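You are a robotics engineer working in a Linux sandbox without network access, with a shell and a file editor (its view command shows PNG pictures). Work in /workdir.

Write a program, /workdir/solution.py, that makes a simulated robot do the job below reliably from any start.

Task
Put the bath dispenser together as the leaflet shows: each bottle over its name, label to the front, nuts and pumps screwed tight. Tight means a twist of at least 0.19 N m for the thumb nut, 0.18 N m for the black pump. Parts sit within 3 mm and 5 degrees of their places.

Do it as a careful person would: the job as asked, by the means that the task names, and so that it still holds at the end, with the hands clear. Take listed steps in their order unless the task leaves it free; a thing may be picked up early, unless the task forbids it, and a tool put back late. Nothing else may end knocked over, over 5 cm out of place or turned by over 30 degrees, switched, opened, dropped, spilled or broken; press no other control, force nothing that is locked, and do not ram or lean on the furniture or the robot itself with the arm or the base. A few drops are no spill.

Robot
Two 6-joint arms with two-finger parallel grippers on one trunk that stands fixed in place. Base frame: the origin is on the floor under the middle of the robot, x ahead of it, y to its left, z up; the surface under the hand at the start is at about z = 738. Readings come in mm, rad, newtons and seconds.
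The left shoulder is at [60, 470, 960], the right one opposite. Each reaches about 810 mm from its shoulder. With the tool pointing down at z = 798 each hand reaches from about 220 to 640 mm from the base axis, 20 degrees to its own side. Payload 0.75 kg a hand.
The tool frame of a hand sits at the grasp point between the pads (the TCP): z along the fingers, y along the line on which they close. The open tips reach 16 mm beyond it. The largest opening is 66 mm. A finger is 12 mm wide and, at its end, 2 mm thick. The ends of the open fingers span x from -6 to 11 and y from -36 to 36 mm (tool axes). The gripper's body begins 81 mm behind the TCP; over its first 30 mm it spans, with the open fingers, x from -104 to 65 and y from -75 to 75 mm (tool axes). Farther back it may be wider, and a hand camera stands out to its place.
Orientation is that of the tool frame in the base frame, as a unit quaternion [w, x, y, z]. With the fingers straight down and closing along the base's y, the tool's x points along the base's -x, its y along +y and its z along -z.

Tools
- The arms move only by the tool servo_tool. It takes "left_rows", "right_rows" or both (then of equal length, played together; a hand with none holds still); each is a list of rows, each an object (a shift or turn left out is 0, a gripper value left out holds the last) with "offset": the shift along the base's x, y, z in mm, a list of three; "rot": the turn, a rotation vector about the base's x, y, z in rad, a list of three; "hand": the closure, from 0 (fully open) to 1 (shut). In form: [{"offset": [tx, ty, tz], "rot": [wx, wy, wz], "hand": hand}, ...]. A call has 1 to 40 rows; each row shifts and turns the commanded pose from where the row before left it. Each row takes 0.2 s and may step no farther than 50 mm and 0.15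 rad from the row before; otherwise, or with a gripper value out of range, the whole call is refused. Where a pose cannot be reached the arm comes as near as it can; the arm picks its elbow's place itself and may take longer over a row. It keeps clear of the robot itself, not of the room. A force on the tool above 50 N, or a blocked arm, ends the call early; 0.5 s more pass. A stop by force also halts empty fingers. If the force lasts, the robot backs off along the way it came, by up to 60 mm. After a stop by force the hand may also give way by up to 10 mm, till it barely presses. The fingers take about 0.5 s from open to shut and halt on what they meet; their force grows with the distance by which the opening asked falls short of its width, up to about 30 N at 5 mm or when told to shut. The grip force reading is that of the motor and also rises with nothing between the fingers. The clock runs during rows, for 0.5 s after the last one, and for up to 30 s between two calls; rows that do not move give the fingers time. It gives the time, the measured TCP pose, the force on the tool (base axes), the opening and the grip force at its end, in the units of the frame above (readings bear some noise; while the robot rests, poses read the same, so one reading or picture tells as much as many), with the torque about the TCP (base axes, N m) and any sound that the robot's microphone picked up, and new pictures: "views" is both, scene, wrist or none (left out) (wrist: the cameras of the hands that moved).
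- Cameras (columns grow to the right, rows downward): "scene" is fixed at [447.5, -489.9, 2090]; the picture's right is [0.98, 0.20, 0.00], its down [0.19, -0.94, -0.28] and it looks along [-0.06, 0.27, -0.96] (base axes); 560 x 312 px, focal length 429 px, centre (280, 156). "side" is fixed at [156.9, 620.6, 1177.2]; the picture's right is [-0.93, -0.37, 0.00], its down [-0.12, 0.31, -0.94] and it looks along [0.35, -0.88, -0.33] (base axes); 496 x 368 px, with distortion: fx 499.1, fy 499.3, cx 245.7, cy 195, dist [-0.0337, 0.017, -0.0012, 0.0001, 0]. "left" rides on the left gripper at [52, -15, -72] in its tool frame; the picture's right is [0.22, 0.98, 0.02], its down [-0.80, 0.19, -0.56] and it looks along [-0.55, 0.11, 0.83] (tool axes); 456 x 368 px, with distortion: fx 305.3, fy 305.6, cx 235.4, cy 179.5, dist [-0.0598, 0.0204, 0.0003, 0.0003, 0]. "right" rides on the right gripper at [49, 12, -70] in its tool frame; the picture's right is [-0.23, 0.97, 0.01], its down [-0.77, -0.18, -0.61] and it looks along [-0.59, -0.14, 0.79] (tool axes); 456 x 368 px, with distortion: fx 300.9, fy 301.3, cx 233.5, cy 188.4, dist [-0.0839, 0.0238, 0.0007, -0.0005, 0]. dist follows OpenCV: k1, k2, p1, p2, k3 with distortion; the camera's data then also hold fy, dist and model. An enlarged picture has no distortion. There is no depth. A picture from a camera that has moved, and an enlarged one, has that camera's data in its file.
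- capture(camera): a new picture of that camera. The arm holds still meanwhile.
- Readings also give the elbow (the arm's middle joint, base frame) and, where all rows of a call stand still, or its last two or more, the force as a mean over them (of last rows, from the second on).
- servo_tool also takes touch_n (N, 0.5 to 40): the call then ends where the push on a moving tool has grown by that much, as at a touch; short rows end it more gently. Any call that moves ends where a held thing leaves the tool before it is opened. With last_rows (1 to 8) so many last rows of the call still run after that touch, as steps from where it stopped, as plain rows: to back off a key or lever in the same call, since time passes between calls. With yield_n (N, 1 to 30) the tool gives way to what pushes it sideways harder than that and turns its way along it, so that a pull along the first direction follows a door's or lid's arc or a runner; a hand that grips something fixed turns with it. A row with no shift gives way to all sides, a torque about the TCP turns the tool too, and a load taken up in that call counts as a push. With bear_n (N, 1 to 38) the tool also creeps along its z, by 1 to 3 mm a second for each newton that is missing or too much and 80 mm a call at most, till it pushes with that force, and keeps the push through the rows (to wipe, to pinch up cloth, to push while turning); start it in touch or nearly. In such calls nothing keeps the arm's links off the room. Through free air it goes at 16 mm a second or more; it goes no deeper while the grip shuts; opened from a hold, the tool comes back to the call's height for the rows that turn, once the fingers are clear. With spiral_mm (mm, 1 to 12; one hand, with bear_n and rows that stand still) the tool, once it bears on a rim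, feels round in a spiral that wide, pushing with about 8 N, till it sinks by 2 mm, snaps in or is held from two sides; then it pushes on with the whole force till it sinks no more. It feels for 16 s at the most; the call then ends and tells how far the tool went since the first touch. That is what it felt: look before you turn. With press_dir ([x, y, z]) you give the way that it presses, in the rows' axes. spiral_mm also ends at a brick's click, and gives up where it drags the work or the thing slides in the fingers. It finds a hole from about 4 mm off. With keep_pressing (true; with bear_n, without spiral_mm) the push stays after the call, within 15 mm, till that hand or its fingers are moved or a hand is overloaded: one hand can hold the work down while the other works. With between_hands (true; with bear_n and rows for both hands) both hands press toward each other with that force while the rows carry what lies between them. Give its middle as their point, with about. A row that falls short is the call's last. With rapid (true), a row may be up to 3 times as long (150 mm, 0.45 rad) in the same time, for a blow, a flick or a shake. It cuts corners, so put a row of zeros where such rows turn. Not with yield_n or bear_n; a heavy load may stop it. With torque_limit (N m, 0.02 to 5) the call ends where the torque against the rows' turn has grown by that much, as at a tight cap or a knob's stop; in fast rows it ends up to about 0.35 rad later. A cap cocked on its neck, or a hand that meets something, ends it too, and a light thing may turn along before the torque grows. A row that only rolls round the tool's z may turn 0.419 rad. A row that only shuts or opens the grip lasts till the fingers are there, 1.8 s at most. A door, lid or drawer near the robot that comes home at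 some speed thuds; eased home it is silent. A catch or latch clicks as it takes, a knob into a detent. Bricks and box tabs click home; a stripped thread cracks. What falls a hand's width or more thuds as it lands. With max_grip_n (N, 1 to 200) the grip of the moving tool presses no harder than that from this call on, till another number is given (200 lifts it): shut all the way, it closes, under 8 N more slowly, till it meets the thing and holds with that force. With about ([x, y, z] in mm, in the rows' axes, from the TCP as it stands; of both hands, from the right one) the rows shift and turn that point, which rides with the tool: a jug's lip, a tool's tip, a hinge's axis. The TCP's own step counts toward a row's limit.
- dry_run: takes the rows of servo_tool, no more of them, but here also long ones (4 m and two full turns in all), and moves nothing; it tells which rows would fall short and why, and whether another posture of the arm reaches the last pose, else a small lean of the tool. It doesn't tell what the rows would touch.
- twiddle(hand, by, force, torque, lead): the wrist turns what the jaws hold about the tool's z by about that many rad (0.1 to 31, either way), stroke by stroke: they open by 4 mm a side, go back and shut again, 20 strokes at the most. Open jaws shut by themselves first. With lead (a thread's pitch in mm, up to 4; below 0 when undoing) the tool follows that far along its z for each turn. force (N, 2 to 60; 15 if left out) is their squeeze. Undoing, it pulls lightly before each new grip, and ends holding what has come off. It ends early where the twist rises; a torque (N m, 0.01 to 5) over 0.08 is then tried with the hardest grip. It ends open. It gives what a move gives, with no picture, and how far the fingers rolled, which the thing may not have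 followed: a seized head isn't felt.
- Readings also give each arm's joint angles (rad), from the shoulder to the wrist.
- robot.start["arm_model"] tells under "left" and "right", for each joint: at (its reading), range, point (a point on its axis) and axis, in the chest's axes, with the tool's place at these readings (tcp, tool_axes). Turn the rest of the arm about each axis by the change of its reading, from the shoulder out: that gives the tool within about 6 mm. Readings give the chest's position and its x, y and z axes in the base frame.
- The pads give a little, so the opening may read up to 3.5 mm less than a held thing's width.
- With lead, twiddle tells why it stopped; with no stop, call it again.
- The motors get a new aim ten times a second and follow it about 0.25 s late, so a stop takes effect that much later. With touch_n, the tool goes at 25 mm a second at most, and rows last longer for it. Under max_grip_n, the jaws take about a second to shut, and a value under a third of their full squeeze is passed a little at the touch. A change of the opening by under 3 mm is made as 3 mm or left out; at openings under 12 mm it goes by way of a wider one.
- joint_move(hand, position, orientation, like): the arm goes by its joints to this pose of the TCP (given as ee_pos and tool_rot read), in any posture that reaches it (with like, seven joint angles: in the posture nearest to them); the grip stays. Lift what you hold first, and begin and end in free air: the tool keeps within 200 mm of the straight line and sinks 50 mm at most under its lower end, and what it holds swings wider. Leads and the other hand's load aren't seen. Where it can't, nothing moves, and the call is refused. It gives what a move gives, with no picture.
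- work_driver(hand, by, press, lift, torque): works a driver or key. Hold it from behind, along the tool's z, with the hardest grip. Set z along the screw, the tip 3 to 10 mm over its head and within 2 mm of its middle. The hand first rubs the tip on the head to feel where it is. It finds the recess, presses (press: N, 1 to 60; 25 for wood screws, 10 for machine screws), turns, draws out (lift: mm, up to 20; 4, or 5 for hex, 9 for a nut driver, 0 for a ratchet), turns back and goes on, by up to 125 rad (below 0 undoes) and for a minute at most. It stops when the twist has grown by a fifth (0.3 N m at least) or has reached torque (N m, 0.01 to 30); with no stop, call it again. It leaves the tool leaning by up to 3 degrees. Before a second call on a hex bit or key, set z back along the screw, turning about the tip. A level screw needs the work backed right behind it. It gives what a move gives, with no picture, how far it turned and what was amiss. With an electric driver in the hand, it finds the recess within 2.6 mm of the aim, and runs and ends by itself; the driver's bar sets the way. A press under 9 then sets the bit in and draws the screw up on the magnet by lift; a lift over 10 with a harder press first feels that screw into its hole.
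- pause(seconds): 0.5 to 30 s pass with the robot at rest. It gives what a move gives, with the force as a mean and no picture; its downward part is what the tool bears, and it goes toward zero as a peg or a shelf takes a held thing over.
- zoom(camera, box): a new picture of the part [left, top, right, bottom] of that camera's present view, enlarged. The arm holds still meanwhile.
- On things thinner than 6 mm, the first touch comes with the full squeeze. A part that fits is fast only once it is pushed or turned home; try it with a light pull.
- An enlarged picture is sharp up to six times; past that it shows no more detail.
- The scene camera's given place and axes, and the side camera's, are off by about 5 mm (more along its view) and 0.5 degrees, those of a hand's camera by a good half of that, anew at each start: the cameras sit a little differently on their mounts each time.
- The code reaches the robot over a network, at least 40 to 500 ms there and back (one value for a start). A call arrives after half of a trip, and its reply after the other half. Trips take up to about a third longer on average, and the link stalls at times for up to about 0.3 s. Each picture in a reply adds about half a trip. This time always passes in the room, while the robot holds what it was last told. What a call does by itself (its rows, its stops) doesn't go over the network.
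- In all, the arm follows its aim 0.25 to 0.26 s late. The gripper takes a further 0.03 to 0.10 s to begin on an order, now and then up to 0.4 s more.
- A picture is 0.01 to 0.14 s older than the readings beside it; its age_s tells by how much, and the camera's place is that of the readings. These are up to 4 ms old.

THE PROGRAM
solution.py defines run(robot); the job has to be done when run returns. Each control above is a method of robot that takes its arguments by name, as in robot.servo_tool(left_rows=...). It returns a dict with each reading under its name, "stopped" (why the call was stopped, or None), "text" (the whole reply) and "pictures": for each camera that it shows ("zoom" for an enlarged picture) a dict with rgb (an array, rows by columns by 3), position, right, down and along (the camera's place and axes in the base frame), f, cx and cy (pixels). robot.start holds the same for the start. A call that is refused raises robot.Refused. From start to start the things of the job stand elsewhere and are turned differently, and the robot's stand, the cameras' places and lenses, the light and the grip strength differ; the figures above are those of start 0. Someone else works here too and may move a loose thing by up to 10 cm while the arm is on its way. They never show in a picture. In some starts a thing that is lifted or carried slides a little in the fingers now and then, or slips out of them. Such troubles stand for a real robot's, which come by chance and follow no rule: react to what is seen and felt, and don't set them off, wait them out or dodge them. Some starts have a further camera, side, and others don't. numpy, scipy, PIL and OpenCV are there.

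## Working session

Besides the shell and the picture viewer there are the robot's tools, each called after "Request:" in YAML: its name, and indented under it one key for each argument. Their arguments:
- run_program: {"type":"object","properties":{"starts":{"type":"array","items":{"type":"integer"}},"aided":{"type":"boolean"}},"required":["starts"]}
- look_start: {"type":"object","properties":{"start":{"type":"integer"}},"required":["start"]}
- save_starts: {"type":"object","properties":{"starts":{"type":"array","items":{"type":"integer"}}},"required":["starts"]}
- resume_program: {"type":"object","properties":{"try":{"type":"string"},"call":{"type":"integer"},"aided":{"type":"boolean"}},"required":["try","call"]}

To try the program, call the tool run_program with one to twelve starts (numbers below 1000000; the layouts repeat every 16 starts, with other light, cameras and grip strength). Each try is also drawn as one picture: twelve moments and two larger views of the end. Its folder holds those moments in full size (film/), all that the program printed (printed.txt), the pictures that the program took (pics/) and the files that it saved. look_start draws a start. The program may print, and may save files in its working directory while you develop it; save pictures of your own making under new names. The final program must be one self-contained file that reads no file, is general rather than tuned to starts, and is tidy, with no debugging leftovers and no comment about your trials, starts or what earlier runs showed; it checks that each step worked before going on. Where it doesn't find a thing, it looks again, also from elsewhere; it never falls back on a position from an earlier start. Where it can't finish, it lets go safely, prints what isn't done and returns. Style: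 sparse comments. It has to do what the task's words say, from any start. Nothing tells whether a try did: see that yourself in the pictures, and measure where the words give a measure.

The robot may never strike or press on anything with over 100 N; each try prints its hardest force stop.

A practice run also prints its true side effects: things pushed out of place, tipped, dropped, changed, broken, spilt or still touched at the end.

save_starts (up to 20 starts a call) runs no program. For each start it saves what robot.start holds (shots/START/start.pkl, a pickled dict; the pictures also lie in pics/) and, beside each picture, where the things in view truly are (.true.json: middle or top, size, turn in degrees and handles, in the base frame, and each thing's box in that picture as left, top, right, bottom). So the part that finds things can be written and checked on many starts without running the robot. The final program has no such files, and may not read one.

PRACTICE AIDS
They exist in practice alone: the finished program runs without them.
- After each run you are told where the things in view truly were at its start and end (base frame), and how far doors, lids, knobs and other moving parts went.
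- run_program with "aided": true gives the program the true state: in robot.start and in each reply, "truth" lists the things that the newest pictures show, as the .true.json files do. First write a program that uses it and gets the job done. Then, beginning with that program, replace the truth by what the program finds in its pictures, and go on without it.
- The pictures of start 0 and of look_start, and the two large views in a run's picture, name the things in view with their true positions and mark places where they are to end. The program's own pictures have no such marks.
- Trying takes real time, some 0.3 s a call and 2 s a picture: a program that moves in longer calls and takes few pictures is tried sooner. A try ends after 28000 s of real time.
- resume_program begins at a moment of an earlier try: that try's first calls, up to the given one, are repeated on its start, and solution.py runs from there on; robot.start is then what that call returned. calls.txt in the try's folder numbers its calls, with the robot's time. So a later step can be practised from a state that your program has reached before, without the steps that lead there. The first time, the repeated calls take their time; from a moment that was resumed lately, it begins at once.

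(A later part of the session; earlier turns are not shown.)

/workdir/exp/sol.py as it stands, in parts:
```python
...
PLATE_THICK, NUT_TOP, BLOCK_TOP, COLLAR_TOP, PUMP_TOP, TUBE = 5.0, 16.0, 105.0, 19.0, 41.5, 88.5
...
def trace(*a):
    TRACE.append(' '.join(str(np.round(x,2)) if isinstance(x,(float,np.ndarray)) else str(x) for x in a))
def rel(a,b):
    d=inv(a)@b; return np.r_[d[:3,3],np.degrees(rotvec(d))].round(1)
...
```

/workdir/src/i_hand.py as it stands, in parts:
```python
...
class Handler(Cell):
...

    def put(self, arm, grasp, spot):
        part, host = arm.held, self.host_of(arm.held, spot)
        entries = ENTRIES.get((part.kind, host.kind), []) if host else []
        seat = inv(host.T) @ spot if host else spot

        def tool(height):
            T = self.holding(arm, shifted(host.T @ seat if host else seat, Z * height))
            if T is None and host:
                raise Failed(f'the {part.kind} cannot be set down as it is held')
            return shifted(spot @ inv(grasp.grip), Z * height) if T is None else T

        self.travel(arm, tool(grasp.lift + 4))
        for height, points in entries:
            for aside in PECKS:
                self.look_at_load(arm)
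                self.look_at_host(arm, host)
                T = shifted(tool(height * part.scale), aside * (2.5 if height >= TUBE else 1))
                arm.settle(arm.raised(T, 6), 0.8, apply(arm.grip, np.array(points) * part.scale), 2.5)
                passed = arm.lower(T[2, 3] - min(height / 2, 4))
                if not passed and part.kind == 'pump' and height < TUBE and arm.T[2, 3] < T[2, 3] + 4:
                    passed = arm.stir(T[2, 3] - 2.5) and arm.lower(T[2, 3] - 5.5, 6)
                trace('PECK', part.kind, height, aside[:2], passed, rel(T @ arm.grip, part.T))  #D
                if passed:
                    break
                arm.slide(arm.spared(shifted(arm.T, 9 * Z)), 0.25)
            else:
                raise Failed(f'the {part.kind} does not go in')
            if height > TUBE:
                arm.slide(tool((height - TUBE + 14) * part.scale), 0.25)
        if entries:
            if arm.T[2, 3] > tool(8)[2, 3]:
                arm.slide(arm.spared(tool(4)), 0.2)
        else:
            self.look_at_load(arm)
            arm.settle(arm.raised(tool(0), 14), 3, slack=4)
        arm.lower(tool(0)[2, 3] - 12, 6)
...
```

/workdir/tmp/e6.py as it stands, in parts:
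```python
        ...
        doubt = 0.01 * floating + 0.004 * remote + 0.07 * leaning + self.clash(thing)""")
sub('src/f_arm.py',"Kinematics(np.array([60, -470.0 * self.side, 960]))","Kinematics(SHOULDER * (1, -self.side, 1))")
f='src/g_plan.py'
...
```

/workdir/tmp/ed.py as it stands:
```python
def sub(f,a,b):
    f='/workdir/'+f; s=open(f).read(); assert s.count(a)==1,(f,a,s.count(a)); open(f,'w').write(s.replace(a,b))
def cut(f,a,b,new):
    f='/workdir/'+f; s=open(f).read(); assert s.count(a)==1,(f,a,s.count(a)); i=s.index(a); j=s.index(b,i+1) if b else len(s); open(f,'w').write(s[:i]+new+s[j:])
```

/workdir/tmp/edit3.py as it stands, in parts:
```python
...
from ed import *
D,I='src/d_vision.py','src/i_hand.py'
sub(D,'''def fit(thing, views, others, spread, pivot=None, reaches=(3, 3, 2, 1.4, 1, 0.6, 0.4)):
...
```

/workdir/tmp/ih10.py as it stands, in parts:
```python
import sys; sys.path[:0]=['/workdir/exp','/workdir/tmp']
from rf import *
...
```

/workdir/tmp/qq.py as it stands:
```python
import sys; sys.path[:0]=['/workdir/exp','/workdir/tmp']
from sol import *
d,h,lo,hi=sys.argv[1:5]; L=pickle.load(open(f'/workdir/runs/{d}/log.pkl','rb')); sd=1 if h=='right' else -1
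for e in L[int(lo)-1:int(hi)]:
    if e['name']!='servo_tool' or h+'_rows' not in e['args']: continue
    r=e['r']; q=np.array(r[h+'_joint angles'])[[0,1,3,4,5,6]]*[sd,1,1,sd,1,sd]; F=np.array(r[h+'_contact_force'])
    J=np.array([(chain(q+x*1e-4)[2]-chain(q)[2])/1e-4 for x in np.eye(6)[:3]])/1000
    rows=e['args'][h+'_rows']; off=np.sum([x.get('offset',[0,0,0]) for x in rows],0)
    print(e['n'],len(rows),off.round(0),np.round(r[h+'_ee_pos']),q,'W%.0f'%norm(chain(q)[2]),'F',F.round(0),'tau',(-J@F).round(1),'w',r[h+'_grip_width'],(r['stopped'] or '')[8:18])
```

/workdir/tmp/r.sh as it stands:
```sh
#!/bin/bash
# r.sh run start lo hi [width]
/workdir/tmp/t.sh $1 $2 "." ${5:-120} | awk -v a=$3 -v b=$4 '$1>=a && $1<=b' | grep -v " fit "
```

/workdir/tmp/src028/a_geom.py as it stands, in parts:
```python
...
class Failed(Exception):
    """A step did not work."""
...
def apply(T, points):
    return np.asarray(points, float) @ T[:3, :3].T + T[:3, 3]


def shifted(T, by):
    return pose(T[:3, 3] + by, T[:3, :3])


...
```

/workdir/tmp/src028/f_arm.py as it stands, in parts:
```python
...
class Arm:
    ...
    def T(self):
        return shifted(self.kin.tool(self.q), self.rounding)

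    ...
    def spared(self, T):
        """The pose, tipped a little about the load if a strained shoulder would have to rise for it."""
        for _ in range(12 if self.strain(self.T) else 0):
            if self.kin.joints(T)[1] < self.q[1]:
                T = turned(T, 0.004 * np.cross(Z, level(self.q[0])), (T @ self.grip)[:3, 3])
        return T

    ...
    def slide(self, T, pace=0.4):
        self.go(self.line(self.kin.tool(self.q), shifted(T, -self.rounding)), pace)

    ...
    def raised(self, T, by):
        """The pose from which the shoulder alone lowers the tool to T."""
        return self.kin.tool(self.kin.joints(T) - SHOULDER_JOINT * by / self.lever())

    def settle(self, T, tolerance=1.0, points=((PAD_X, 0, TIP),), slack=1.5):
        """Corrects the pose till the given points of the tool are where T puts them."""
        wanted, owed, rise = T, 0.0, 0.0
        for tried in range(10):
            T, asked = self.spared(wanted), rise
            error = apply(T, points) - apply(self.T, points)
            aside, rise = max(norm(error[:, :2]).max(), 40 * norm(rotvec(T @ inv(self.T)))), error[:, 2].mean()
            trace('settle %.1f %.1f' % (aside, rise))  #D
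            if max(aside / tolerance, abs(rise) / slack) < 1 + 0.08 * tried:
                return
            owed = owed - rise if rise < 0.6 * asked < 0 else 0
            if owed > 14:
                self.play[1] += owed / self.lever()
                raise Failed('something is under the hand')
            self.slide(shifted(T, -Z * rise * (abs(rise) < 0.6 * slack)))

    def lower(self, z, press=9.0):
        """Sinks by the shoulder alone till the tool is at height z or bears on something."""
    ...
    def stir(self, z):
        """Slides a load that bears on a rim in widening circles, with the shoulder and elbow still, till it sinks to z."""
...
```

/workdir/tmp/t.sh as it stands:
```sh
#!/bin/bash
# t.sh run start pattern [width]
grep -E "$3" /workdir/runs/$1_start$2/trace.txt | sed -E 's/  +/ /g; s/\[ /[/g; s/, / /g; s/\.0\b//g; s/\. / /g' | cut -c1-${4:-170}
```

```bash
cd /workdir && tmp/r.sh 029 83 112 136 150 | grep -v '  fit' | head -60; python3 tmp/qq.py 029_start83 right 122 136 | cut -c1-200
```

```text
112 178 settle 3.3 2.8
113 179 settle 1.5 -0.6
113 179 settle 1.5 -8.6
114 180 settle 0.5 -1.8
115 181 settle 1.3 1.5
116 183 gripped bottle 46.7 48.46 [1.3 0.2 1.3 -0.1 0.2 0.2]
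117 185 WEIGHT 5.79 5.79 24.82
119 185 locate bottle 0.52 [0.8 0.2 -0.3 -0 -0.1 0.1]
119 185 label 1 1 0.33
121 185 locate bottle 0 LOST
121 185 LOW 14
124 196 locate bottle 0.51 [1.3 -0.3 0 -0.2 0.2 0.1]
124 196 label 1 1 0.69
126 196 locate bottle 0 LOST
128 196 locate stand 0.71 [-0.2 0.1 0 0 0 0.1]
128 196 settle 5.8 -16.5
129 205 settle 10.6 -15.5
129 205 TROUBLE in carry something is under the hand
129 205 LOW None
130 207 !! stopped in row 5 (right hand): the force on the tool passed its limit at 50 N (the readings are from after the stop); the commanded pose is
131 210 !! stopped in row 13 (right hand): the force on the tool passed its limit at 50 N (the readings are from after the stop); the commanded pose i
132 213 !! stopped in row 10 (right hand): the force on the tool passed its limit at 50 N (the readings are from after the stop); the commanded pose i
133 217 !! stopped in row 18 (right hand): the force on the tool passed its limit at 50 N (the readings are from after the stop); the commanded pose i
133 217 TROUBLE the arm was stopped on its way
134 217 spy pic#67 []
134 217 REFUGE bottle True False [340.44 0.9 749.98] 2.06 0.1
134 217 LOW None
135 219 !! stopped in row 4 (right hand): the force on the tool passed its limit at 50 N (the readings are from after the stop); the commanded pose is
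136 221 !! stopped in row 5 (right hand): the force on the tool passed its limit at 50 N (the readings are from after the stop); the commanded pose is
122 17 [153. -31.   6.] [494.  13. 902.] [ 0.79  0.89  0.75  0.17  1.1  -0.58] W583 F [-19. -19.  -4.] tau [ 0.   1.2 -1.7] w 46.5 
129 4 [  1.  -4. -20.] [499.  16. 901.] [ 0.79  0.89  0.76  0.16  1.05 -0.58] W582 F [10. 10. 16.] tau [-0.1  7.1  5. ] w 46.7 
130 19 [-155.   27.   -1.] [490.  -1. 882.] [ 0.79  0.84  0.9   0.15  1.01 -0.61] W569 F [-4. -5. -3.] tau [ 0.5 -0.8 -1.1] w 46.7 in row 5 (
131 39 [-121.   31.   31.] [495.  11. 897.] [ 0.8   0.87  0.81  0.15  1.05 -0.58] W578 F [-20. -20.  -8.] tau [-0.4 -1.1 -3.2] w 46.7 in row 13 
132 39 [-36. -37.  34.] [498.  11. 902.] [ 0.79  0.86  0.81  0.15  1.04 -0.58] W578 F [-16. -16.  -5.] tau [ 0.   0.1 -2.1] w 46.7 in row 10 
133 39 [-12.  -9.  33.] [497.  14. 902.] [ 0.79  0.87  0.79  0.16  1.05 -0.59] W580 F [-15. -14.  -3.] tau [-0.5  0.8 -1.4] w 46.7 in row 18 
135 21 [-167.   -5.  -28.] [495.   9. 901.] [ 0.79  0.86  0.81  0.15  1.06 -0.58] W578 F [-10. -11.  -2.] tau [ 0.1  0.5 -1.1] w 46.7 in row 4 (
136 39 [-165.   -1.  -12.] [493.   8. 900.] [ 0.79  0.85  0.82  0.15  1.06 -0.58] W577 F [-15. -15.  -4.] tau [-0.1  0.3 -1.8] w 46.5 in row 5 (
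```

```bash
cd /workdir && cat src/a_geom.py | sed -n 1,40p; cat exp/dev.py exp/main.py exp/devrun.py | cut -c1-200
```

```text
"""Assembles the bath dispenser: bottles, locking plate, thumb nuts, pumps.

Lengths are in mm and angles in rad; poses are 4x4 matrices in the base frame.
"""
import collections
import contextlib
import copy
import functools
import heapq
import itertools

import cv2
import numpy as np
from scipy.spatial.transform import Rotation

X, Y, Z = np.eye(3)
PI = np.pi


class Failed(Exception):
    """A step did not work."""


# ---------------------------------------------------------------- geometry

def norm(v):
    return np.linalg.norm(v, axis=-1)


def unit(v):
    return v / np.maximum(norm(v), 1e-9)[..., None]


def wrap(angle, period=2 * PI):
    return (angle + period / 2) % period - period / 2


def heading(v):
    return np.arctan2(v[1], v[0])

import pickle, time, sys, os, traceback
np.set_printoptions(precision=2,suppress=True,linewidth=200)
TRACE=[]
def trace(*a):
    TRACE.append(' '.join(str(np.round(x,2)) if isinstance(x,(float,np.ndarray)) else str(x) for x in a))
def rel(a,b):
    d=inv(a)@b; return np.r_[d[:3,3],np.degrees(rotvec(d))].round(1)
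def note(*a): pass
main=run
class Rec:
    def __init__(s,robot): s.r=robot; s.start=robot.start; s.log=[]; s.tag=''; s.Refused=robot.Refused; s.t=0
    def __getattr__(s,name):
        def f(**k):
            r=getattr(s.r,name)(**k); s.t=r.get('t',s.t); s.last=r
            s.log.append(dict(n=len(s.log)+1,name=name,tag=s.tag,args=k,r={a:b for a,b in r.items() if a!='pictures'},pics={a:{c:d for c,d in b.items() if c!='rgb'} for a,b in r.get('pictures',{}).ite
            if name!='zoom':
                extra=[l for l in r['text'].splitlines() if not l.startswith(('t:','left_','right_','chest','stops so far','stopped in','left joints','right joints'))]
                if extra or r['stopped']: trace('  !!',r['stopped'],'|',' / '.join(extra)[:300])
            return r
        return f
REC=None
def trace(*a):
    TRACE.append('%d %.0f '%(len(REC.log),REC.t)+' '.join(str(np.round(x,2)) if isinstance(x,(float,np.ndarray)) else str(x) for x in a))
def from_truth(tr,k):
    out=[]
    for t in tr:
        kind=t['name'].split()[-1]
        if kind not in SHAPES: continue
        a=np.radians(t['yaw']); T=pose(np.r_[t['centre'][:2],t['foot_top_z'][0]],rot(Z*a))
        if kind=='pump': T=T@pose([0,7.8*k,TUBE*k],rot(-Z*PI/2))
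        o=Thing(kind,T,k); o.name=t['name']; out.append(o)
    return out
def spy(p,size=60,word=None,cam=None):
    P=REC.start['pictures']; cam=cam or ('side' if 'side' in P else 'scene')
    r=REC.zoom(camera=cam,box=View(P[cam]).box_around(np.array([p]),size).tolist())
    n=sum(bool(e['pics']) for e in REC.log)
    trace('  spy pic#%d'%n,[(t['name'][-8:],t['centre'],t['yaw'],t['tilt'],t['foot_top_z']) for t in r.get('truth',[]) if word and word in t['name'] and norm((t['centre']-p)[:2])<40])
def run(robot):
    global REC
    REC=robot=Rec(robot); t0=time.time()
    try: main(robot)
    except Exception: trace(traceback.format_exc()); print(traceback.format_exc()[-300:])
    finally:
        pickle.dump(robot.log,open('log.pkl','wb')); open('trace.txt','w').write('\n'.join(TRACE)+'\n'); print('real',round(time.time()-t0))
def rel(a,b):
    d=inv(a)@b; return np.r_[d[:3,3],np.degrees(rotvec(d))].round(1)
FITS=[]; VIEWS={}; _vi=View.__init__
def _vi2(s,data,arm=None): _vi(s,data,arm); s.n=len(REC.log) if REC else 0
View.__init__=_vi2
_fit=fit
def fit(thing,views,others,spread,pivot=None,*a,**k):
    T=thing.T; r=_fit(thing,views,others,spread,pivot,*a,**k)
    if len(views)<5 and views[0].valid.size<4e5 and len(a)==0:
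        FITS.append(dict(n=len(REC.log),kind=thing.kind,T0=T,T=thing.T,k=thing.scale,others=[(o.kind,o.T) for o in others],spread=spread,pivot=pivot,kw=k,r=r,views=[v.n for v in views]))
        for v in views: VIEWS[v.n]=dict(T=v.T,name=v.name,valid=np.packbits(v.valid))
    return r
_run=run
def run(robot):
    try: _run(robot)
    finally: pickle.dump((FITS,VIEWS),open('fits.pkl','wb'))
NOTES=[]
def note(part,T,lead,views,others):
    tr=[t for e in REC.log[-12:] for t in e['r'].get('truth',[]) if t['name'].endswith(part.kind)]
    tr=min(tr,key=lambda t:norm(t['centre']-part.at(T).middle())) if tr else None
    trace('  TRUE',tr and (tr['centre'],tr['tilt'],tr['foot_top_z']))
    NOTES.append(dict(n=len(REC.log),kind=part.kind,k=part.scale,hue=part.hue,T=T,lead=[t.T for t in lead],truth=tr,others=[(o.kind,o.T,o.scale) for o in others],views=[(v.n,v.name,v.T,np.packbits(v.v
    pickle.dump(NOTES,open('notes.pkl','wb'))
```

```bash
cd /workdir && cat > /tmp/e2.py <<'EOF'
import sys; sys.path[:0]=['/workdir/tmp']
from ed import *
sub('src/a_geom.py', '''    """A step did not work."""
''', '''    """A step did not work."""


class Blocked(Failed):
    """The hand could not sink."""
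''')
sub('src/f_arm.py', "raise Failed('something is under the hand')", "raise Blocked('something is under the hand')")
cut('src/i_hand.py', "                T = shifted(tool(height * part.scale), aside", "            else:\n                raise Failed(f'the {part.kind} does not go in')", '''                if self.peck(arm, shifted(tool(height * part.scale), aside * (2.5 if height >= TUBE else 1)), height, points):
                    break
''')
sub('src/i_hand.py', "    def put(self, arm, grasp, spot):", '''    def peck(self, arm, T, height, points):
        """Lowers the load past an edge that it meets at T; tells whether it went by, and else lifts it off again."""
        part, passed = arm.held, False
        with contextlib.suppress(Blocked):
            arm.settle(arm.raised(T, 6), 0.8, apply(arm.grip, np.array(points) * part.scale), 2.5)
            passed = arm.lower(T[2, 3] - min(height / 2, 4))
            if not passed and part.kind == 'pump' and height < TUBE and arm.T[2, 3] < T[2, 3] + 4:
                passed = arm.stir(T[2, 3] - 2.5) and arm.lower(T[2, 3] - 5.5, 6)
        trace('PECK', part.kind, height, passed, rel(T @ arm.grip, part.T))  #D
        if not passed:
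            arm.slide(arm.spared(shifted(arm.T, 9 * Z)), 0.25)
        return passed

    def put(self, arm, grasp, spot):''')
EOF
python3 /tmp/e2.py && ./dev.sh && sed -n '/def peck/,/def let_go/p' src/i_hand.py; df -h /workdir | tail -1; du -sh runs
```

```text
    def peck(self, arm, T, height, points):
        """Lowers the load past an edge that it meets at T; tells whether it went by, and else lifts it off again."""
        part, passed = arm.held, False
        with contextlib.suppress(Blocked):
            arm.settle(arm.raised(T, 6), 0.8, apply(arm.grip, np.array(points) * part.scale), 2.5)
            passed = arm.lower(T[2, 3] - min(height / 2, 4))
            if not passed and part.kind == 'pump' and height < TUBE and arm.T[2, 3] < T[2, 3] + 4:
                passed = arm.stir(T[2, 3] - 2.5) and arm.lower(T[2, 3] - 5.5, 6)
        trace('PECK', part.kind, height, passed, rel(T @ arm.grip, part.T))  #D
        if not passed:
            arm.slide(arm.spared(shifted(arm.T, 9 * Z)), 0.25)
        return passed

    def put(self, arm, grasp, spot):
        part, host = arm.held, self.host_of(arm.held, spot)
        entries = ENTRIES.get((part.kind, host.kind), []) if host else []
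        seat = inv(host.T) @ spot if host else spot

        def tool(height):
            T = self.holding(arm, shifted(host.T @ seat if host else seat, Z * height))
            if T is None and host:
                raise Failed(f'the {part.kind} cannot be set down as it is held')
            return shifted(spot @ inv(grasp.grip), Z * height) if T is None else T

        self.travel(arm, tool(grasp.lift + 4))
        for height, points in entries:
            for aside in PECKS:
                self.look_at_load(arm)
                self.look_at_host(arm, host)
                if self.peck(arm, shifted(tool(height * part.scale), aside * (2.5 if height >= TUBE else 1)), height, points):
                    break
            else:
                raise Failed(f'the {part.kind} does not go in')
            if height > TUBE:
                arm.slide(tool((height - TUBE + 14) * part.scale), 0.25)
        if entries:
            if arm.T[2, 3] > tool(8)[2, 3]:
                arm.slide(arm.spared(tool(4)), 0.2)
        else:
            self.look_at_load(arm)
            arm.settle(arm.raised(tool(0), 14), 3, slack=4)
        arm.lower(tool(0)[2, 3] - 12, 6)
        trace('SEATED', part.kind, rel(tool(0) @ arm.grip, part.T))  #D
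        resting = host.T @ seat if host else shifted(spot, (part.middle() - part.at(spot).middle()) * (X + Y))
        self.let_go(arm)
        caught, part.T = [part.T] * int(part.place[2] > resting[2, 3] + 3), resting
        if not self.look(arm, part, guesses=caught):
            raise Failed(f'the {part.kind} did not stay as it was put')

    def let_go(self, arm):
/dev/vda        252G   12G   70G  14% /
8.9G	runs
```

Request:
run_program:
  starts: [1010,1011,1012,1013,1014,1015,1016,1017,1019,1022]

```text
start 1010: the program ran to its end; ended at 2068 s after 1258 calls; force stops 0; side effects: none; picture: runs/030_start1010/film.png
truly, at the start (base frame, mm): shampoo bottle middle [498.0, 332.0, 807.0], turned 118.0 degrees; conditioner bottle middle [418.0, 191.0, 807.0], turned 36.0 degrees; body wash bottle middle [577.0, 183.0, 807.0], turned 47.0 degrees; locking plate middle [668.0, -75.0, 755.0], turned -79.0 degrees; thumb nut middle [417.0, -189.0, 749.0], turned -62.0 degrees; thumb nut middle [483.0, -221.0, 749.0], turned -88.0 degrees; black pump middle [434.0, -308.0, 823.0], turned -11.0 degrees; black pump middle [507.0, -323.0, 823.0], turned -11.0 degrees; black pump middle [580.0, -337.0, 823.0], turned -11.0 degrees; pump block middle [509.0, -315.0, 793.0], turned -101.0 degrees; slate dispenser stand middle [498.0, 0.0, 809.0], turned -113.0 degrees; plate rest middle [673.0, -77.0, 747.0], turned -73.0 degrees
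truly, at the end (base frame, mm): shampoo bottle middle [526.0, 63.0, 821.0], turned -116.0 degrees; conditioner bottle middle [497.0, -2.0, 821.0], turned -116.0 degrees; body wash bottle middle [468.0, -68.0, 821.0], turned -116.0 degrees; locking plate middle [496.0, -2.0, 863.0], turned -114.0 degrees; thumb nut middle [546.0, 109.0, 874.0], turned -23.0 degrees; thumb nut middle [447.0, -114.0, 874.0], turned 1.0 degrees; black pump middle [520.0, 69.0, 849.0], turned -133.0 degrees; black pump middle [490.0, 2.0, 849.0], turned -123.0 degrees; black pump middle [474.0, -73.0, 849.0], turned 50.0 degrees
The dispenser is assembled.
real 2136

start 1011: the program ran to its end; ended at 1997 s after 1177 calls; force stops 0; side effects: none; picture: runs/030_start1011/film.png
truly, at the start (base frame, mm): shampoo bottle middle [352.0, 32.0, 814.0], turned -113.0 degrees; conditioner bottle middle [530.0, 339.0, 814.0], turned -124.0 degrees; body wash bottle middle [542.0, 212.0, 814.0], turned 120.0 degrees; locking plate middle [602.0, -56.0, 764.0], turned -107.0 degrees; thumb nut middle [340.0, -161.0, 757.0], turned -79.0 degrees; thumb nut middle [369.0, -211.0, 757.0], turned -56.0 degrees; black pump middle [394.0, -385.0, 829.0], turned 4.0 degrees; black pump middle [467.0, -380.0, 829.0], turned 4.0 degrees; black pump middle [540.0, -375.0, 829.0], turned 4.0 degrees; pump block middle [467.0, -373.0, 801.0], turned -86.0 degrees; slate dispenser stand middle [481.0, -64.0, 816.0], turned -106.0 degrees; plate rest middle [597.0, -60.0, 756.0], turned -116.0 degrees
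truly, at the end (base frame, mm): shampoo bottle middle [501.0, 3.0, 828.0], turned -109.0 degrees; conditioner bottle middle [481.0, -65.0, 828.0], turned -109.0 degrees; body wash bottle middle [461.0, -132.0, 828.0], turned -108.0 degrees; locking plate middle [481.0, -64.0, 869.0], turned -107.0 degrees; thumb nut middle [515.0, 49.0, 879.0], turned 79.0 degrees; thumb nut middle [447.0, -178.0, 879.0], turned 86.0 degrees; black pump middle [505.0, -4.0, 855.0], turned 29.0 degrees; black pump middle [488.0, -69.0, 855.0], turned 59.0 degrees; black pump middle [468.0, -133.0, 855.0], turned 79.0 degrees
The dispenser is assembled.
real 1999

start 1012: the program ran to its end; ended at 2649 s after 1273 calls; force stops 0; side effects: none; picture: runs/030_start1012/film.png
truly, at the start (base frame, mm): shampoo bottle middle [513.0, 313.0, 814.0], turned -68.0 degrees; conditioner bottle middle [568.0, 248.0, 814.0], turned -58.0 degrees; body wash bottle middle [400.0, 34.0, 814.0], turned 82.0 degrees; locking plate middle [613.0, 12.0, 761.0], turned -73.0 degrees; thumb nut middle [615.0, -173.0, 755.0], turned -25.0 degrees; thumb nut middle [526.0, -239.0, 755.0], turned -67.0 degrees; black pump middle [444.0, -362.0, 830.0], turned 4.0 degrees; black pump middle [522.0, -356.0, 830.0], turned 11.0 degrees; black pump middle [597.0, -351.0, 830.0], turned 4.0 degrees; pump block middle [520.0, -348.0, 800.0], turned -86.0 degrees; slate dispenser stand middle [510.0, -36.0, 816.0], turned -82.0 degrees; plate rest middle [610.0, 16.0, 752.0], turned -76.0 degrees
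truly, at the end (base frame, mm): shampoo bottle middle [499.0, 38.0, 829.0], turned -85.0 degrees; conditioner bottle middle [508.0, -35.0, 829.0], turned -85.0 degrees; body wash bottle middle [518.0, -108.0, 829.0], turned -85.0 degrees; locking plate middle [509.0, -36.0, 872.0], turned -83.0 degrees; thumb nut middle [524.0, -159.0, 883.0], turned 110.0 degrees; thumb nut middle [493.0, 89.0, 883.0], turned 174.0 degrees; black pump middle [497.0, 46.0, 857.0], turned -165.0 degrees; black pump middle [507.0, -27.0, 857.0], turned -167.0 degrees; black pump middle [524.0, -104.0, 857.0], turned 127.0 degrees
Trying again: the plate slipped out of the fingers
The dispenser is assembled.
real 2425

start 1013: the program ran to its end; ended at 2088 s after 1137 calls; force stops 0; side effects: none; picture: runs/030_start1013/film.png
truly, at the start (base frame, mm): shampoo bottle middle [597.0, 70.0, 809.0], turned -138.0 degrees; conditioner bottle middle [535.0, 178.0, 809.0], turned -102.0 degrees; body wash bottle middle [368.0, 116.0, 809.0], turned 87.0 degrees; locking plate middle [596.0, -119.0, 759.0], turned -88.0 degrees; thumb nut middle [370.0, -250.0, 753.0], turned -95.0 degrees; thumb nut middle [453.0, -302.0, 753.0], turned -137.0 degrees; black pump middle [338.0, -382.0, 823.0], turned -17.0 degrees; black pump middle [404.0, -407.0, 823.0], turned -21.0 degrees; black pump middle [471.0, -433.0, 823.0], turned -21.0 degrees; pump block middle [407.0, -400.0, 795.0], turned -111.0 degrees; slate dispenser stand middle [468.0, -108.0, 810.0], turned -82.0 degrees; plate rest middle [594.0, -117.0, 751.0], turned -99.0 degrees
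truly, at the end (base frame, mm): shampoo bottle middle [458.0, -39.0, 822.0], turned -84.0 degrees; conditioner bottle middle [468.0, -107.0, 822.0], turned -84.0 degrees; body wash bottle middle [478.0, -174.0, 822.0], turned -84.0 degrees; locking plate middle [468.0, -107.0, 862.0], turned -82.0 degrees; thumb nut middle [451.0, 8.0, 872.0], turned -100.0 degrees; thumb nut middle [485.0, -221.0, 872.0], turned 133.0 degrees; black pump middle [466.0, -40.0, 848.0], turned 83.0 degrees; black pump middle [461.0, -104.0, 848.0], turned -109.0 degrees; black pump middle [486.0, -176.0, 848.0], turned 79.0 degrees
Trying again: the bottle slid through the fingers
The dispenser is assembled.
real 2151

start 1014: the program ran to its end; ended at 3197 s after 1512 calls; force stops 0; side effects: none; picture: runs/030_start1014/film.png
truly, at the start (base frame, mm): shampoo bottle middle [426.0, 269.0, 806.0], turned -83.0 degrees; conditioner bottle middle [662.0, 243.0, 806.0], turned 100.0 degrees; body wash bottle middle [524.0, 323.0, 806.0], turned 25.0 degrees; locking plate middle [644.0, -56.0, 756.0], turned 100.0 degrees; thumb nut middle [371.0, -192.0, 750.0], turned -79.0 degrees; thumb nut middle [493.0, -177.0, 750.0], turned -132.0 degrees; black pump middle [463.0, -271.0, 821.0], turned -9.0 degrees; black pump middle [534.0, -282.0, 821.0], turned -9.0 degrees; black pump middle [604.0, -293.0, 821.0], turned -9.0 degrees; slate dispenser stand middle [486.0, 12.0, 807.0], turned -71.0 degrees; pump block middle [535.0, -274.0, 793.0], turned -99.0 degrees
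truly, at the end (base frame, mm): shampoo bottle middle [463.0, 77.0, 819.0], turned -73.0 degrees; conditioner bottle middle [486.0, 12.0, 819.0], turned -72.0 degrees; body wash bottle middle [507.0, -53.0, 819.0], turned -73.0 degrees; locking plate middle [485.0, 13.0, 859.0], turned 109.0 degrees; thumb nut middle [448.0, 122.0, 869.0], turned -96.0 degrees; thumb nut middle [523.0, -98.0, 869.0], turned 97.0 degrees; black pump middle [469.0, 82.0, 845.0], turned 136.0 degrees; black pump middle [492.0, 16.0, 845.0], turned 125.0 degrees; black pump middle [505.0, -60.0, 845.0], turned -18.0 degrees
Trying again: the bottle slid through the fingers
Trying again: something is under the hand
The dispenser is assembled.
real 3108

start 1015: the program ran to its end; ended at 5898 s after 1507 calls; force stops 0; side effects: none; picture: runs/030_start1015/film.png
truly, at the start (base frame, mm): shampoo bottle middle [555.0, 299.0, 807.0], turned -6.0 degrees; conditioner bottle middle [521.0, 369.0, 807.0], turned -54.0 degrees; body wash bottle middle [392.0, 174.0, 807.0], turned -94.0 degrees; locking plate middle [655.0, 85.0, 756.0], turned 81.0 degrees; thumb nut middle [454.0, -215.0, 749.0], turned -121.0 degrees; thumb nut middle [660.0, -200.0, 749.0], turned -87.0 degrees; black pump middle [422.0, -338.0, 822.0], turned 16.0 degrees; black pump middle [493.0, -319.0, 822.0], turned 10.0 degrees; black pump middle [564.0, -298.0, 822.0], turned 16.0 degrees; slate dispenser stand middle [530.0, -18.0, 808.0], turned -99.0 degrees; pump block middle [491.0, -311.0, 793.0], turned -74.0 degrees; plate rest middle [655.0, 81.0, 748.0], turned -92.0 degrees
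truly, at the end (base frame, mm): shampoo bottle middle [539.0, 51.0, 820.0], turned -99.0 degrees; conditioner bottle middle [529.0, -19.0, 820.0], turned -99.0 degrees; body wash bottle middle [518.0, -89.0, 820.0], turned -99.0 degrees; locking plate middle [700.0, 61.0, 752.0], turned 93.0 degrees; thumb nut middle [454.0, -215.0, 749.0], turned -121.0 degrees; thumb nut middle [660.0, -200.0, 749.0], turned -87.0 degrees; black pump middle [422.0, -338.0, 822.0], turned 16.0 degrees; black pump middle [493.0, -319.0, 822.0], turned 10.0 degrees; black pump middle [564.0, -298.0, 822.0], turned 16.0 degrees
Trying again: the bottle slid through the fingers
Trying again: the plate slipped out of the fingers
Trying again: the plate is out of reach
Trying again: the plate is out of reach
Trying again: the plate is out of reach
Trying again: the plate is out of reach
Trying again: the plate is out of reach
Trying again: the plate is not where it was
Trying again: the plate is not where it was
Trying again: the plate is not where it was
Trying again: the plate is not where it was
Trying again: the plate is out of reach
Trying again: the plate is out of reach
Trying again: the plate is out of reach
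Trying again: the plate is out of reach
Trying again: the plate is out of reach
Trying again: the plate is out of reach
Trying again: the plate is out of reach
Trying again: the plate is out of reach
Trying again: the plate is not where it was
Trying again: the plate is out of reach
Not done: the plate could not be fitted. Still to be fitted: plate, nut, nut, pump, pump, pump
real 6834

start 1016: the program ran to its end; ended at 1756 s after 1053 calls; force stops 0; side effects: none; picture: runs/030_start1016/film.png
truly, at the start (base frame, mm): shampoo bottle middle [501.0, 150.0, 814.0], turned -65.0 degrees; conditioner bottle middle [549.0, 39.0, 814.0], turned 107.0 degrees; body wash bottle middle [452.0, 66.0, 814.0], turned -106.0 degrees; locking plate middle [532.0, -263.0, 759.0], turned -119.0 degrees; thumb nut middle [342.0, -366.0, 753.0], turned -107.0 degrees; thumb nut middle [303.0, -322.0, 753.0], turned 103.0 degrees; black pump middle [280.0, -496.0, 830.0], turned 10.0 degrees; black pump middle [357.0, -482.0, 830.0], turned 10.0 degrees; black pump middle [433.0, -469.0, 830.0], turned 10.0 degrees; pump block middle [355.0, -474.0, 799.0], turned -80.0 degrees; slate dispenser stand middle [426.0, -181.0, 815.0], turned -135.0 degrees; plate rest middle [529.0, -265.0, 751.0], turned -115.0 degrees
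truly, at the end (base frame, mm): shampoo bottle middle [480.0, -128.0, 828.0], turned -137.0 degrees; conditioner bottle middle [427.0, -181.0, 828.0], turned -137.0 degrees; body wash bottle middle [374.0, -233.0, 828.0], turned -137.0 degrees; locking plate middle [425.0, -181.0, 872.0], turned 45.0 degrees; thumb nut middle [338.0, -270.0, 882.0], turned -107.0 degrees; thumb nut middle [516.0, -91.0, 882.0], turned 153.0 degrees; black pump middle [486.0, -133.0, 857.0], turned 54.0 degrees; black pump middle [427.0, -173.0, 857.0], turned 180.0 degrees; black pump middle [374.0, -225.0, 857.0], turned -176.0 degrees
The dispenser is assembled.
real 1696

start 1017: the program ran to its end; ended at 2156 s after 1275 calls; force stops 0; side effects: none; picture: runs/030_start1017/film.png
truly, at the start (base frame, mm): shampoo bottle middle [529.0, 194.0, 816.0], turned -110.0 degrees; conditioner bottle middle [385.0, 102.0, 816.0], turned -97.0 degrees; body wash bottle middle [612.0, 126.0, 816.0], turned 160.0 degrees; locking plate middle [630.0, -190.0, 760.0], turned -110.0 degrees; thumb nut middle [332.0, -159.0, 754.0], turned -44.0 degrees; thumb nut middle [452.0, -325.0, 754.0], turned -113.0 degrees; black pump middle [429.0, -490.0, 833.0], turned 28.0 degrees; black pump middle [502.0, -458.0, 833.0], turned 24.0 degrees; black pump middle [575.0, -426.0, 833.0], turned 24.0 degrees; slate dispenser stand middle [498.0, -134.0, 818.0], turned -95.0 degrees; pump block middle [499.0, -450.0, 801.0], turned -66.0 degrees; plate rest middle [630.0, -194.0, 751.0], turned -92.0 degrees
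truly, at the end (base frame, mm): shampoo bottle middle [515.0, -55.0, 831.0], turned -103.0 degrees; conditioner bottle middle [500.0, -130.0, 831.0], turned -102.0 degrees; body wash bottle middle [487.0, -206.0, 831.0], turned -103.0 degrees; locking plate middle [501.0, -129.0, 876.0], turned -101.0 degrees; thumb nut middle [525.0, -2.0, 887.0], turned 92.0 degrees; thumb nut middle [477.0, -258.0, 887.0], turned -156.0 degrees; black pump middle [515.0, -46.0, 860.0], turned -176.0 degrees; black pump middle [497.0, -122.0, 860.0], turned -159.0 degrees; black pump middle [483.0, -198.0, 860.0], turned -156.0 degrees
Trying again: something is under the hand
The dispenser is assembled.
real 2232

start 1019: the program ran to its end; ended at 2221 s after 1307 calls; force stops 0; side effects: none; picture: runs/030_start1019/film.png
truly, at the start (base frame, mm): shampoo bottle middle [444.0, 94.0, 800.0], turned -117.0 degrees; conditioner bottle middle [597.0, 217.0, 800.0], turned -65.0 degrees; body wash bottle middle [497.0, 385.0, 800.0], turned 54.0 degrees; locking plate middle [632.0, -80.0, 748.0], turned -109.0 degrees; thumb nut middle [397.0, -229.0, 742.0], turned -82.0 degrees; thumb nut middle [493.0, -231.0, 742.0], turned -118.0 degrees; black pump middle [341.0, -312.0, 815.0], turned -20.0 degrees; black pump middle [411.0, -338.0, 815.0], turned -20.0 degrees; black pump middle [481.0, -364.0, 815.0], turned -16.0 degrees; pump block middle [414.0, -331.0, 786.0], turned -110.0 degrees; slate dispenser stand middle [518.0, -45.0, 801.0], turned -99.0 degrees; plate rest middle [628.0, -78.0, 740.0], turned -87.0 degrees
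truly, at the end (base frame, mm): shampoo bottle middle [529.0, 22.0, 814.0], turned -102.0 degrees; conditioner bottle middle [516.0, -48.0, 814.0], turned -103.0 degrees; body wash bottle middle [503.0, -118.0, 814.0], turned -103.0 degrees; locking plate middle [515.0, -48.0, 855.0], turned -101.0 degrees; thumb nut middle [538.0, 71.0, 866.0], turned -135.0 degrees; thumb nut middle [494.0, -167.0, 866.0], turned -77.0 degrees; black pump middle [537.0, 23.0, 841.0], turned 99.0 degrees; black pump middle [524.0, -46.0, 841.0], turned 108.0 degrees; black pump middle [495.0, -119.0, 841.0], turned -86.0 degrees
The dispenser is assembled.
real 2247

start 1022: the program ran to its end; ended at 2755 s after 1420 calls; force stops 0; side effects: none; picture: runs/030_start1022/film.png
truly, at the start (base frame, mm): shampoo bottle middle [508.0, 214.0, 798.0], turned -55.0 degrees; conditioner bottle middle [665.0, 33.0, 798.0], turned 122.0 degrees; body wash bottle middle [392.0, 3.0, 798.0], turned 70.0 degrees; locking plate middle [590.0, -244.0, 749.0], turned 65.0 degrees; thumb nut middle [466.0, -345.0, 743.0], turned -123.0 degrees; thumb nut middle [403.0, -199.0, 743.0], turned -88.0 degrees; black pump middle [378.0, -427.0, 812.0], turned -16.0 degrees; black pump middle [446.0, -446.0, 812.0], turned -16.0 degrees; black pump middle [513.0, -465.0, 812.0], turned -16.0 degrees; pump block middle [448.0, -439.0, 785.0], turned -106.0 degrees; slate dispenser stand middle [521.0, -140.0, 799.0], turned -108.0 degrees; plate rest middle [593.0, -243.0, 741.0], turned -104.0 degrees
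truly, at the end (base frame, mm): shampoo bottle middle [542.0, -74.0, 811.0], turned -110.0 degrees; conditioner bottle middle [521.0, -139.0, 811.0], turned -110.0 degrees; body wash bottle middle [500.0, -203.0, 811.0], turned -110.0 degrees; locking plate middle [520.0, -140.0, 850.0], turned 72.0 degrees; thumb nut middle [556.0, -30.0, 860.0], turned -22.0 degrees; thumb nut middle [485.0, -248.0, 860.0], turned -138.0 degrees; black pump middle [536.0, -70.0, 837.0], turned -124.0 degrees; black pump middle [528.0, -139.0, 837.0], turned 86.0 degrees; black pump middle [507.0, -202.0, 837.0], turned 100.0 degrees
Trying again: the plate slipped out of the fingers
Trying again: the plate slipped out of the fingers
The dispenser is assembled.
real 2677
```

```bash
cd /workdir; cp -r src tmp/src030; tmp/t.sh 030 1015 'LEG|TROUBLE|SEATED|REFUGE|REFOUND|gripped' 170 | sed -n 12,60p
```

```text
214 434 gripped bottle 47.2 48.81 [0.4 -0.9 -1.4 0.1 -0.3 -0 ]
233 460 SEATED bottle [-0.3 -0.9 -0.1 -1.3 0.3 0.6]
252 478 LEG bottle left lean 0 w 48.81 [0 0 83.05] [521.45 365.01 741.25] [309.27 -29.87 740.02] tilt [0 0.] margin 8
262 492 gripped bottle 47.2 48.81 [0.3 0.8 0.1 -0.4 -0.1 -0.5]
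272 509 SEATED bottle [0.8 0.7 0.8 0.1 0.1 0.2]
277 513 LEG bottle right lean 25 w 48.81 [0 0 85.09] [309.1 -29.47 740.05] [527.56 -22.83 755.54] tilt [0 0.] margin 8
288 534 gripped bottle 47.2 48.81 [-1 0 -0.6 -0.1 0.1 -0.3]
303 553 SEATED bottle [0.8 -1.1 -0.5 -0.6 -0.3 0.2]
323 580 LEG bottle left lean 0 w 48.81 [0 0 83.05] [390.97 171.14 741.25] [309.27 30.13 740.02] tilt [0 0.] margin 8
333 596 gripped bottle 46.8 48.81 [-0.7 -0.5 1.3 0.2 -0.1 0 ]
343 606 SEATED bottle [2.6 -0.7 1.6 0 -0.5 0.3]
348 610 LEG bottle right lean -5 w 48.81 [0 0 83.52] [307.94 29.33 740.08] [516.22 -91.62 755.57] tilt [0 0.] margin 8
359 630 gripped bottle 46.8 48.81 [1.7 -0.1 0.9 -0 0.1 0.1]
380 655 SEATED bottle [2.8 -1.6 0 -1.4 -1.6 -0.2]
399 673 LEG plate left lean 35 w 54.67 [108.36 -2.8 1.99] [654.28 79.69 752.57] [334.89 -14.76 741.25] tilt [0 0.] margin 8
409 695 gripped plate 53.8 54.67 [-2.1 0 0 -0.1 -0.1 -0.4]
410 698 TROUBLE in carry the plate slipped out of the fingers
410 698 TROUBLE the plate slipped out of the fingers
431 758 REFOUND plate 0.42 3 [650.58 52.26 848.58] 72.96 1.54
438 804 REFOUND plate 0.25 3 [772.62 -583.48 844.61] 58.28 0.2
445 837 REFOUND plate 0.28 3 [463.1 -15.69 772.7 ] 39.1 3.4
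452 868 REFOUND plate 0.13 3 [640.53 -603.35 787.49] 36.53 3.07
462 924 REFOUND plate 0.26 3 [622.18 154.26 842.33] 64.17 3.55
471 974 REFOUND plate 0.33 3 [615.79 192.97 844.19] 58.32 4.44
471 974 TROUBLE the plate is out of reach
489 1046 REFOUND plate 0.37 3 [651.49 57.2 845.4 ] 72.93 1.72
496 1092 REFOUND plate 0.23 3 [743.44 -589.82 837.08] 58.28 0.6
503 1125 REFOUND plate 0.38 3 [650.46 53.02 848.74] 72.98 2.79
511 1165 REFOUND plate 0.23 3 [479.43 -7.08 921.02] 49.81 8.19
520 1213 REFOUND plate 0.26 3 [503.03 120.86 883.98] 92.06 0
529 1267 REFOUND plate 0.35 3 [509.2 19 782.27] 5.23 0
539 1326 REFOUND plate 0.18 3 [569.09 -233.8 866.03] 23.47 0
539 1326 TROUBLE the plate is out of reach
557 1405 REFOUND plate 0.35 3 [652.36 55.15 842.36] 72.96 2.94
564 1451 REFOUND plate 0.19 3 [761.75 -584.13 844.56] 58.28 1.8
571 1484 REFOUND plate 0.39 3 [649.82 52.17 851.05] 73.01 1.03
579 1526 REFOUND plate 0.26 3 [463.37 -16.4 772.05] 40.57 3.08
588 1570 REFOUND plate 0.28 3 [483.3 139.14 904.33] 42.65 0
597 1624 REFOUND plate 0.34 3 [606.68 206.64 842.99] 54.21 0.42
607 1689 REFOUND plate 0.21 3 [536.65 -209.44 844.55] 63.06 2.22
607 1689 TROUBLE the plate is out of reach
625 1763 REFOUND plate 0.36 3 [652.19 57.33 842.69] 72.99 2.15
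632 1808 REFOUND plate 0.23 3 [767.6 -586.57 840.1 ] 58.28 1.49
639 1841 REFOUND plate 0.38 3 [647.64 60.11 857.17] 72.99 2.34
647 1883 REFOUND plate 0.24 3 [463.03 -8.08 776.2 ] 34.72 4.49
656 1923 REFOUND plate 0.34 3 [505.7 140.63 889.06] 88.89 0
665 1970 REFOUND plate 0.29 3 [607.97 221.2 839.9 ] 53.8 1.28
675 2026 REFOUND plate 0.2 3 [542.78 -207.02 847.8 ] 63.53 2.34
675 2026 TROUBLE the plate is out of reach
```

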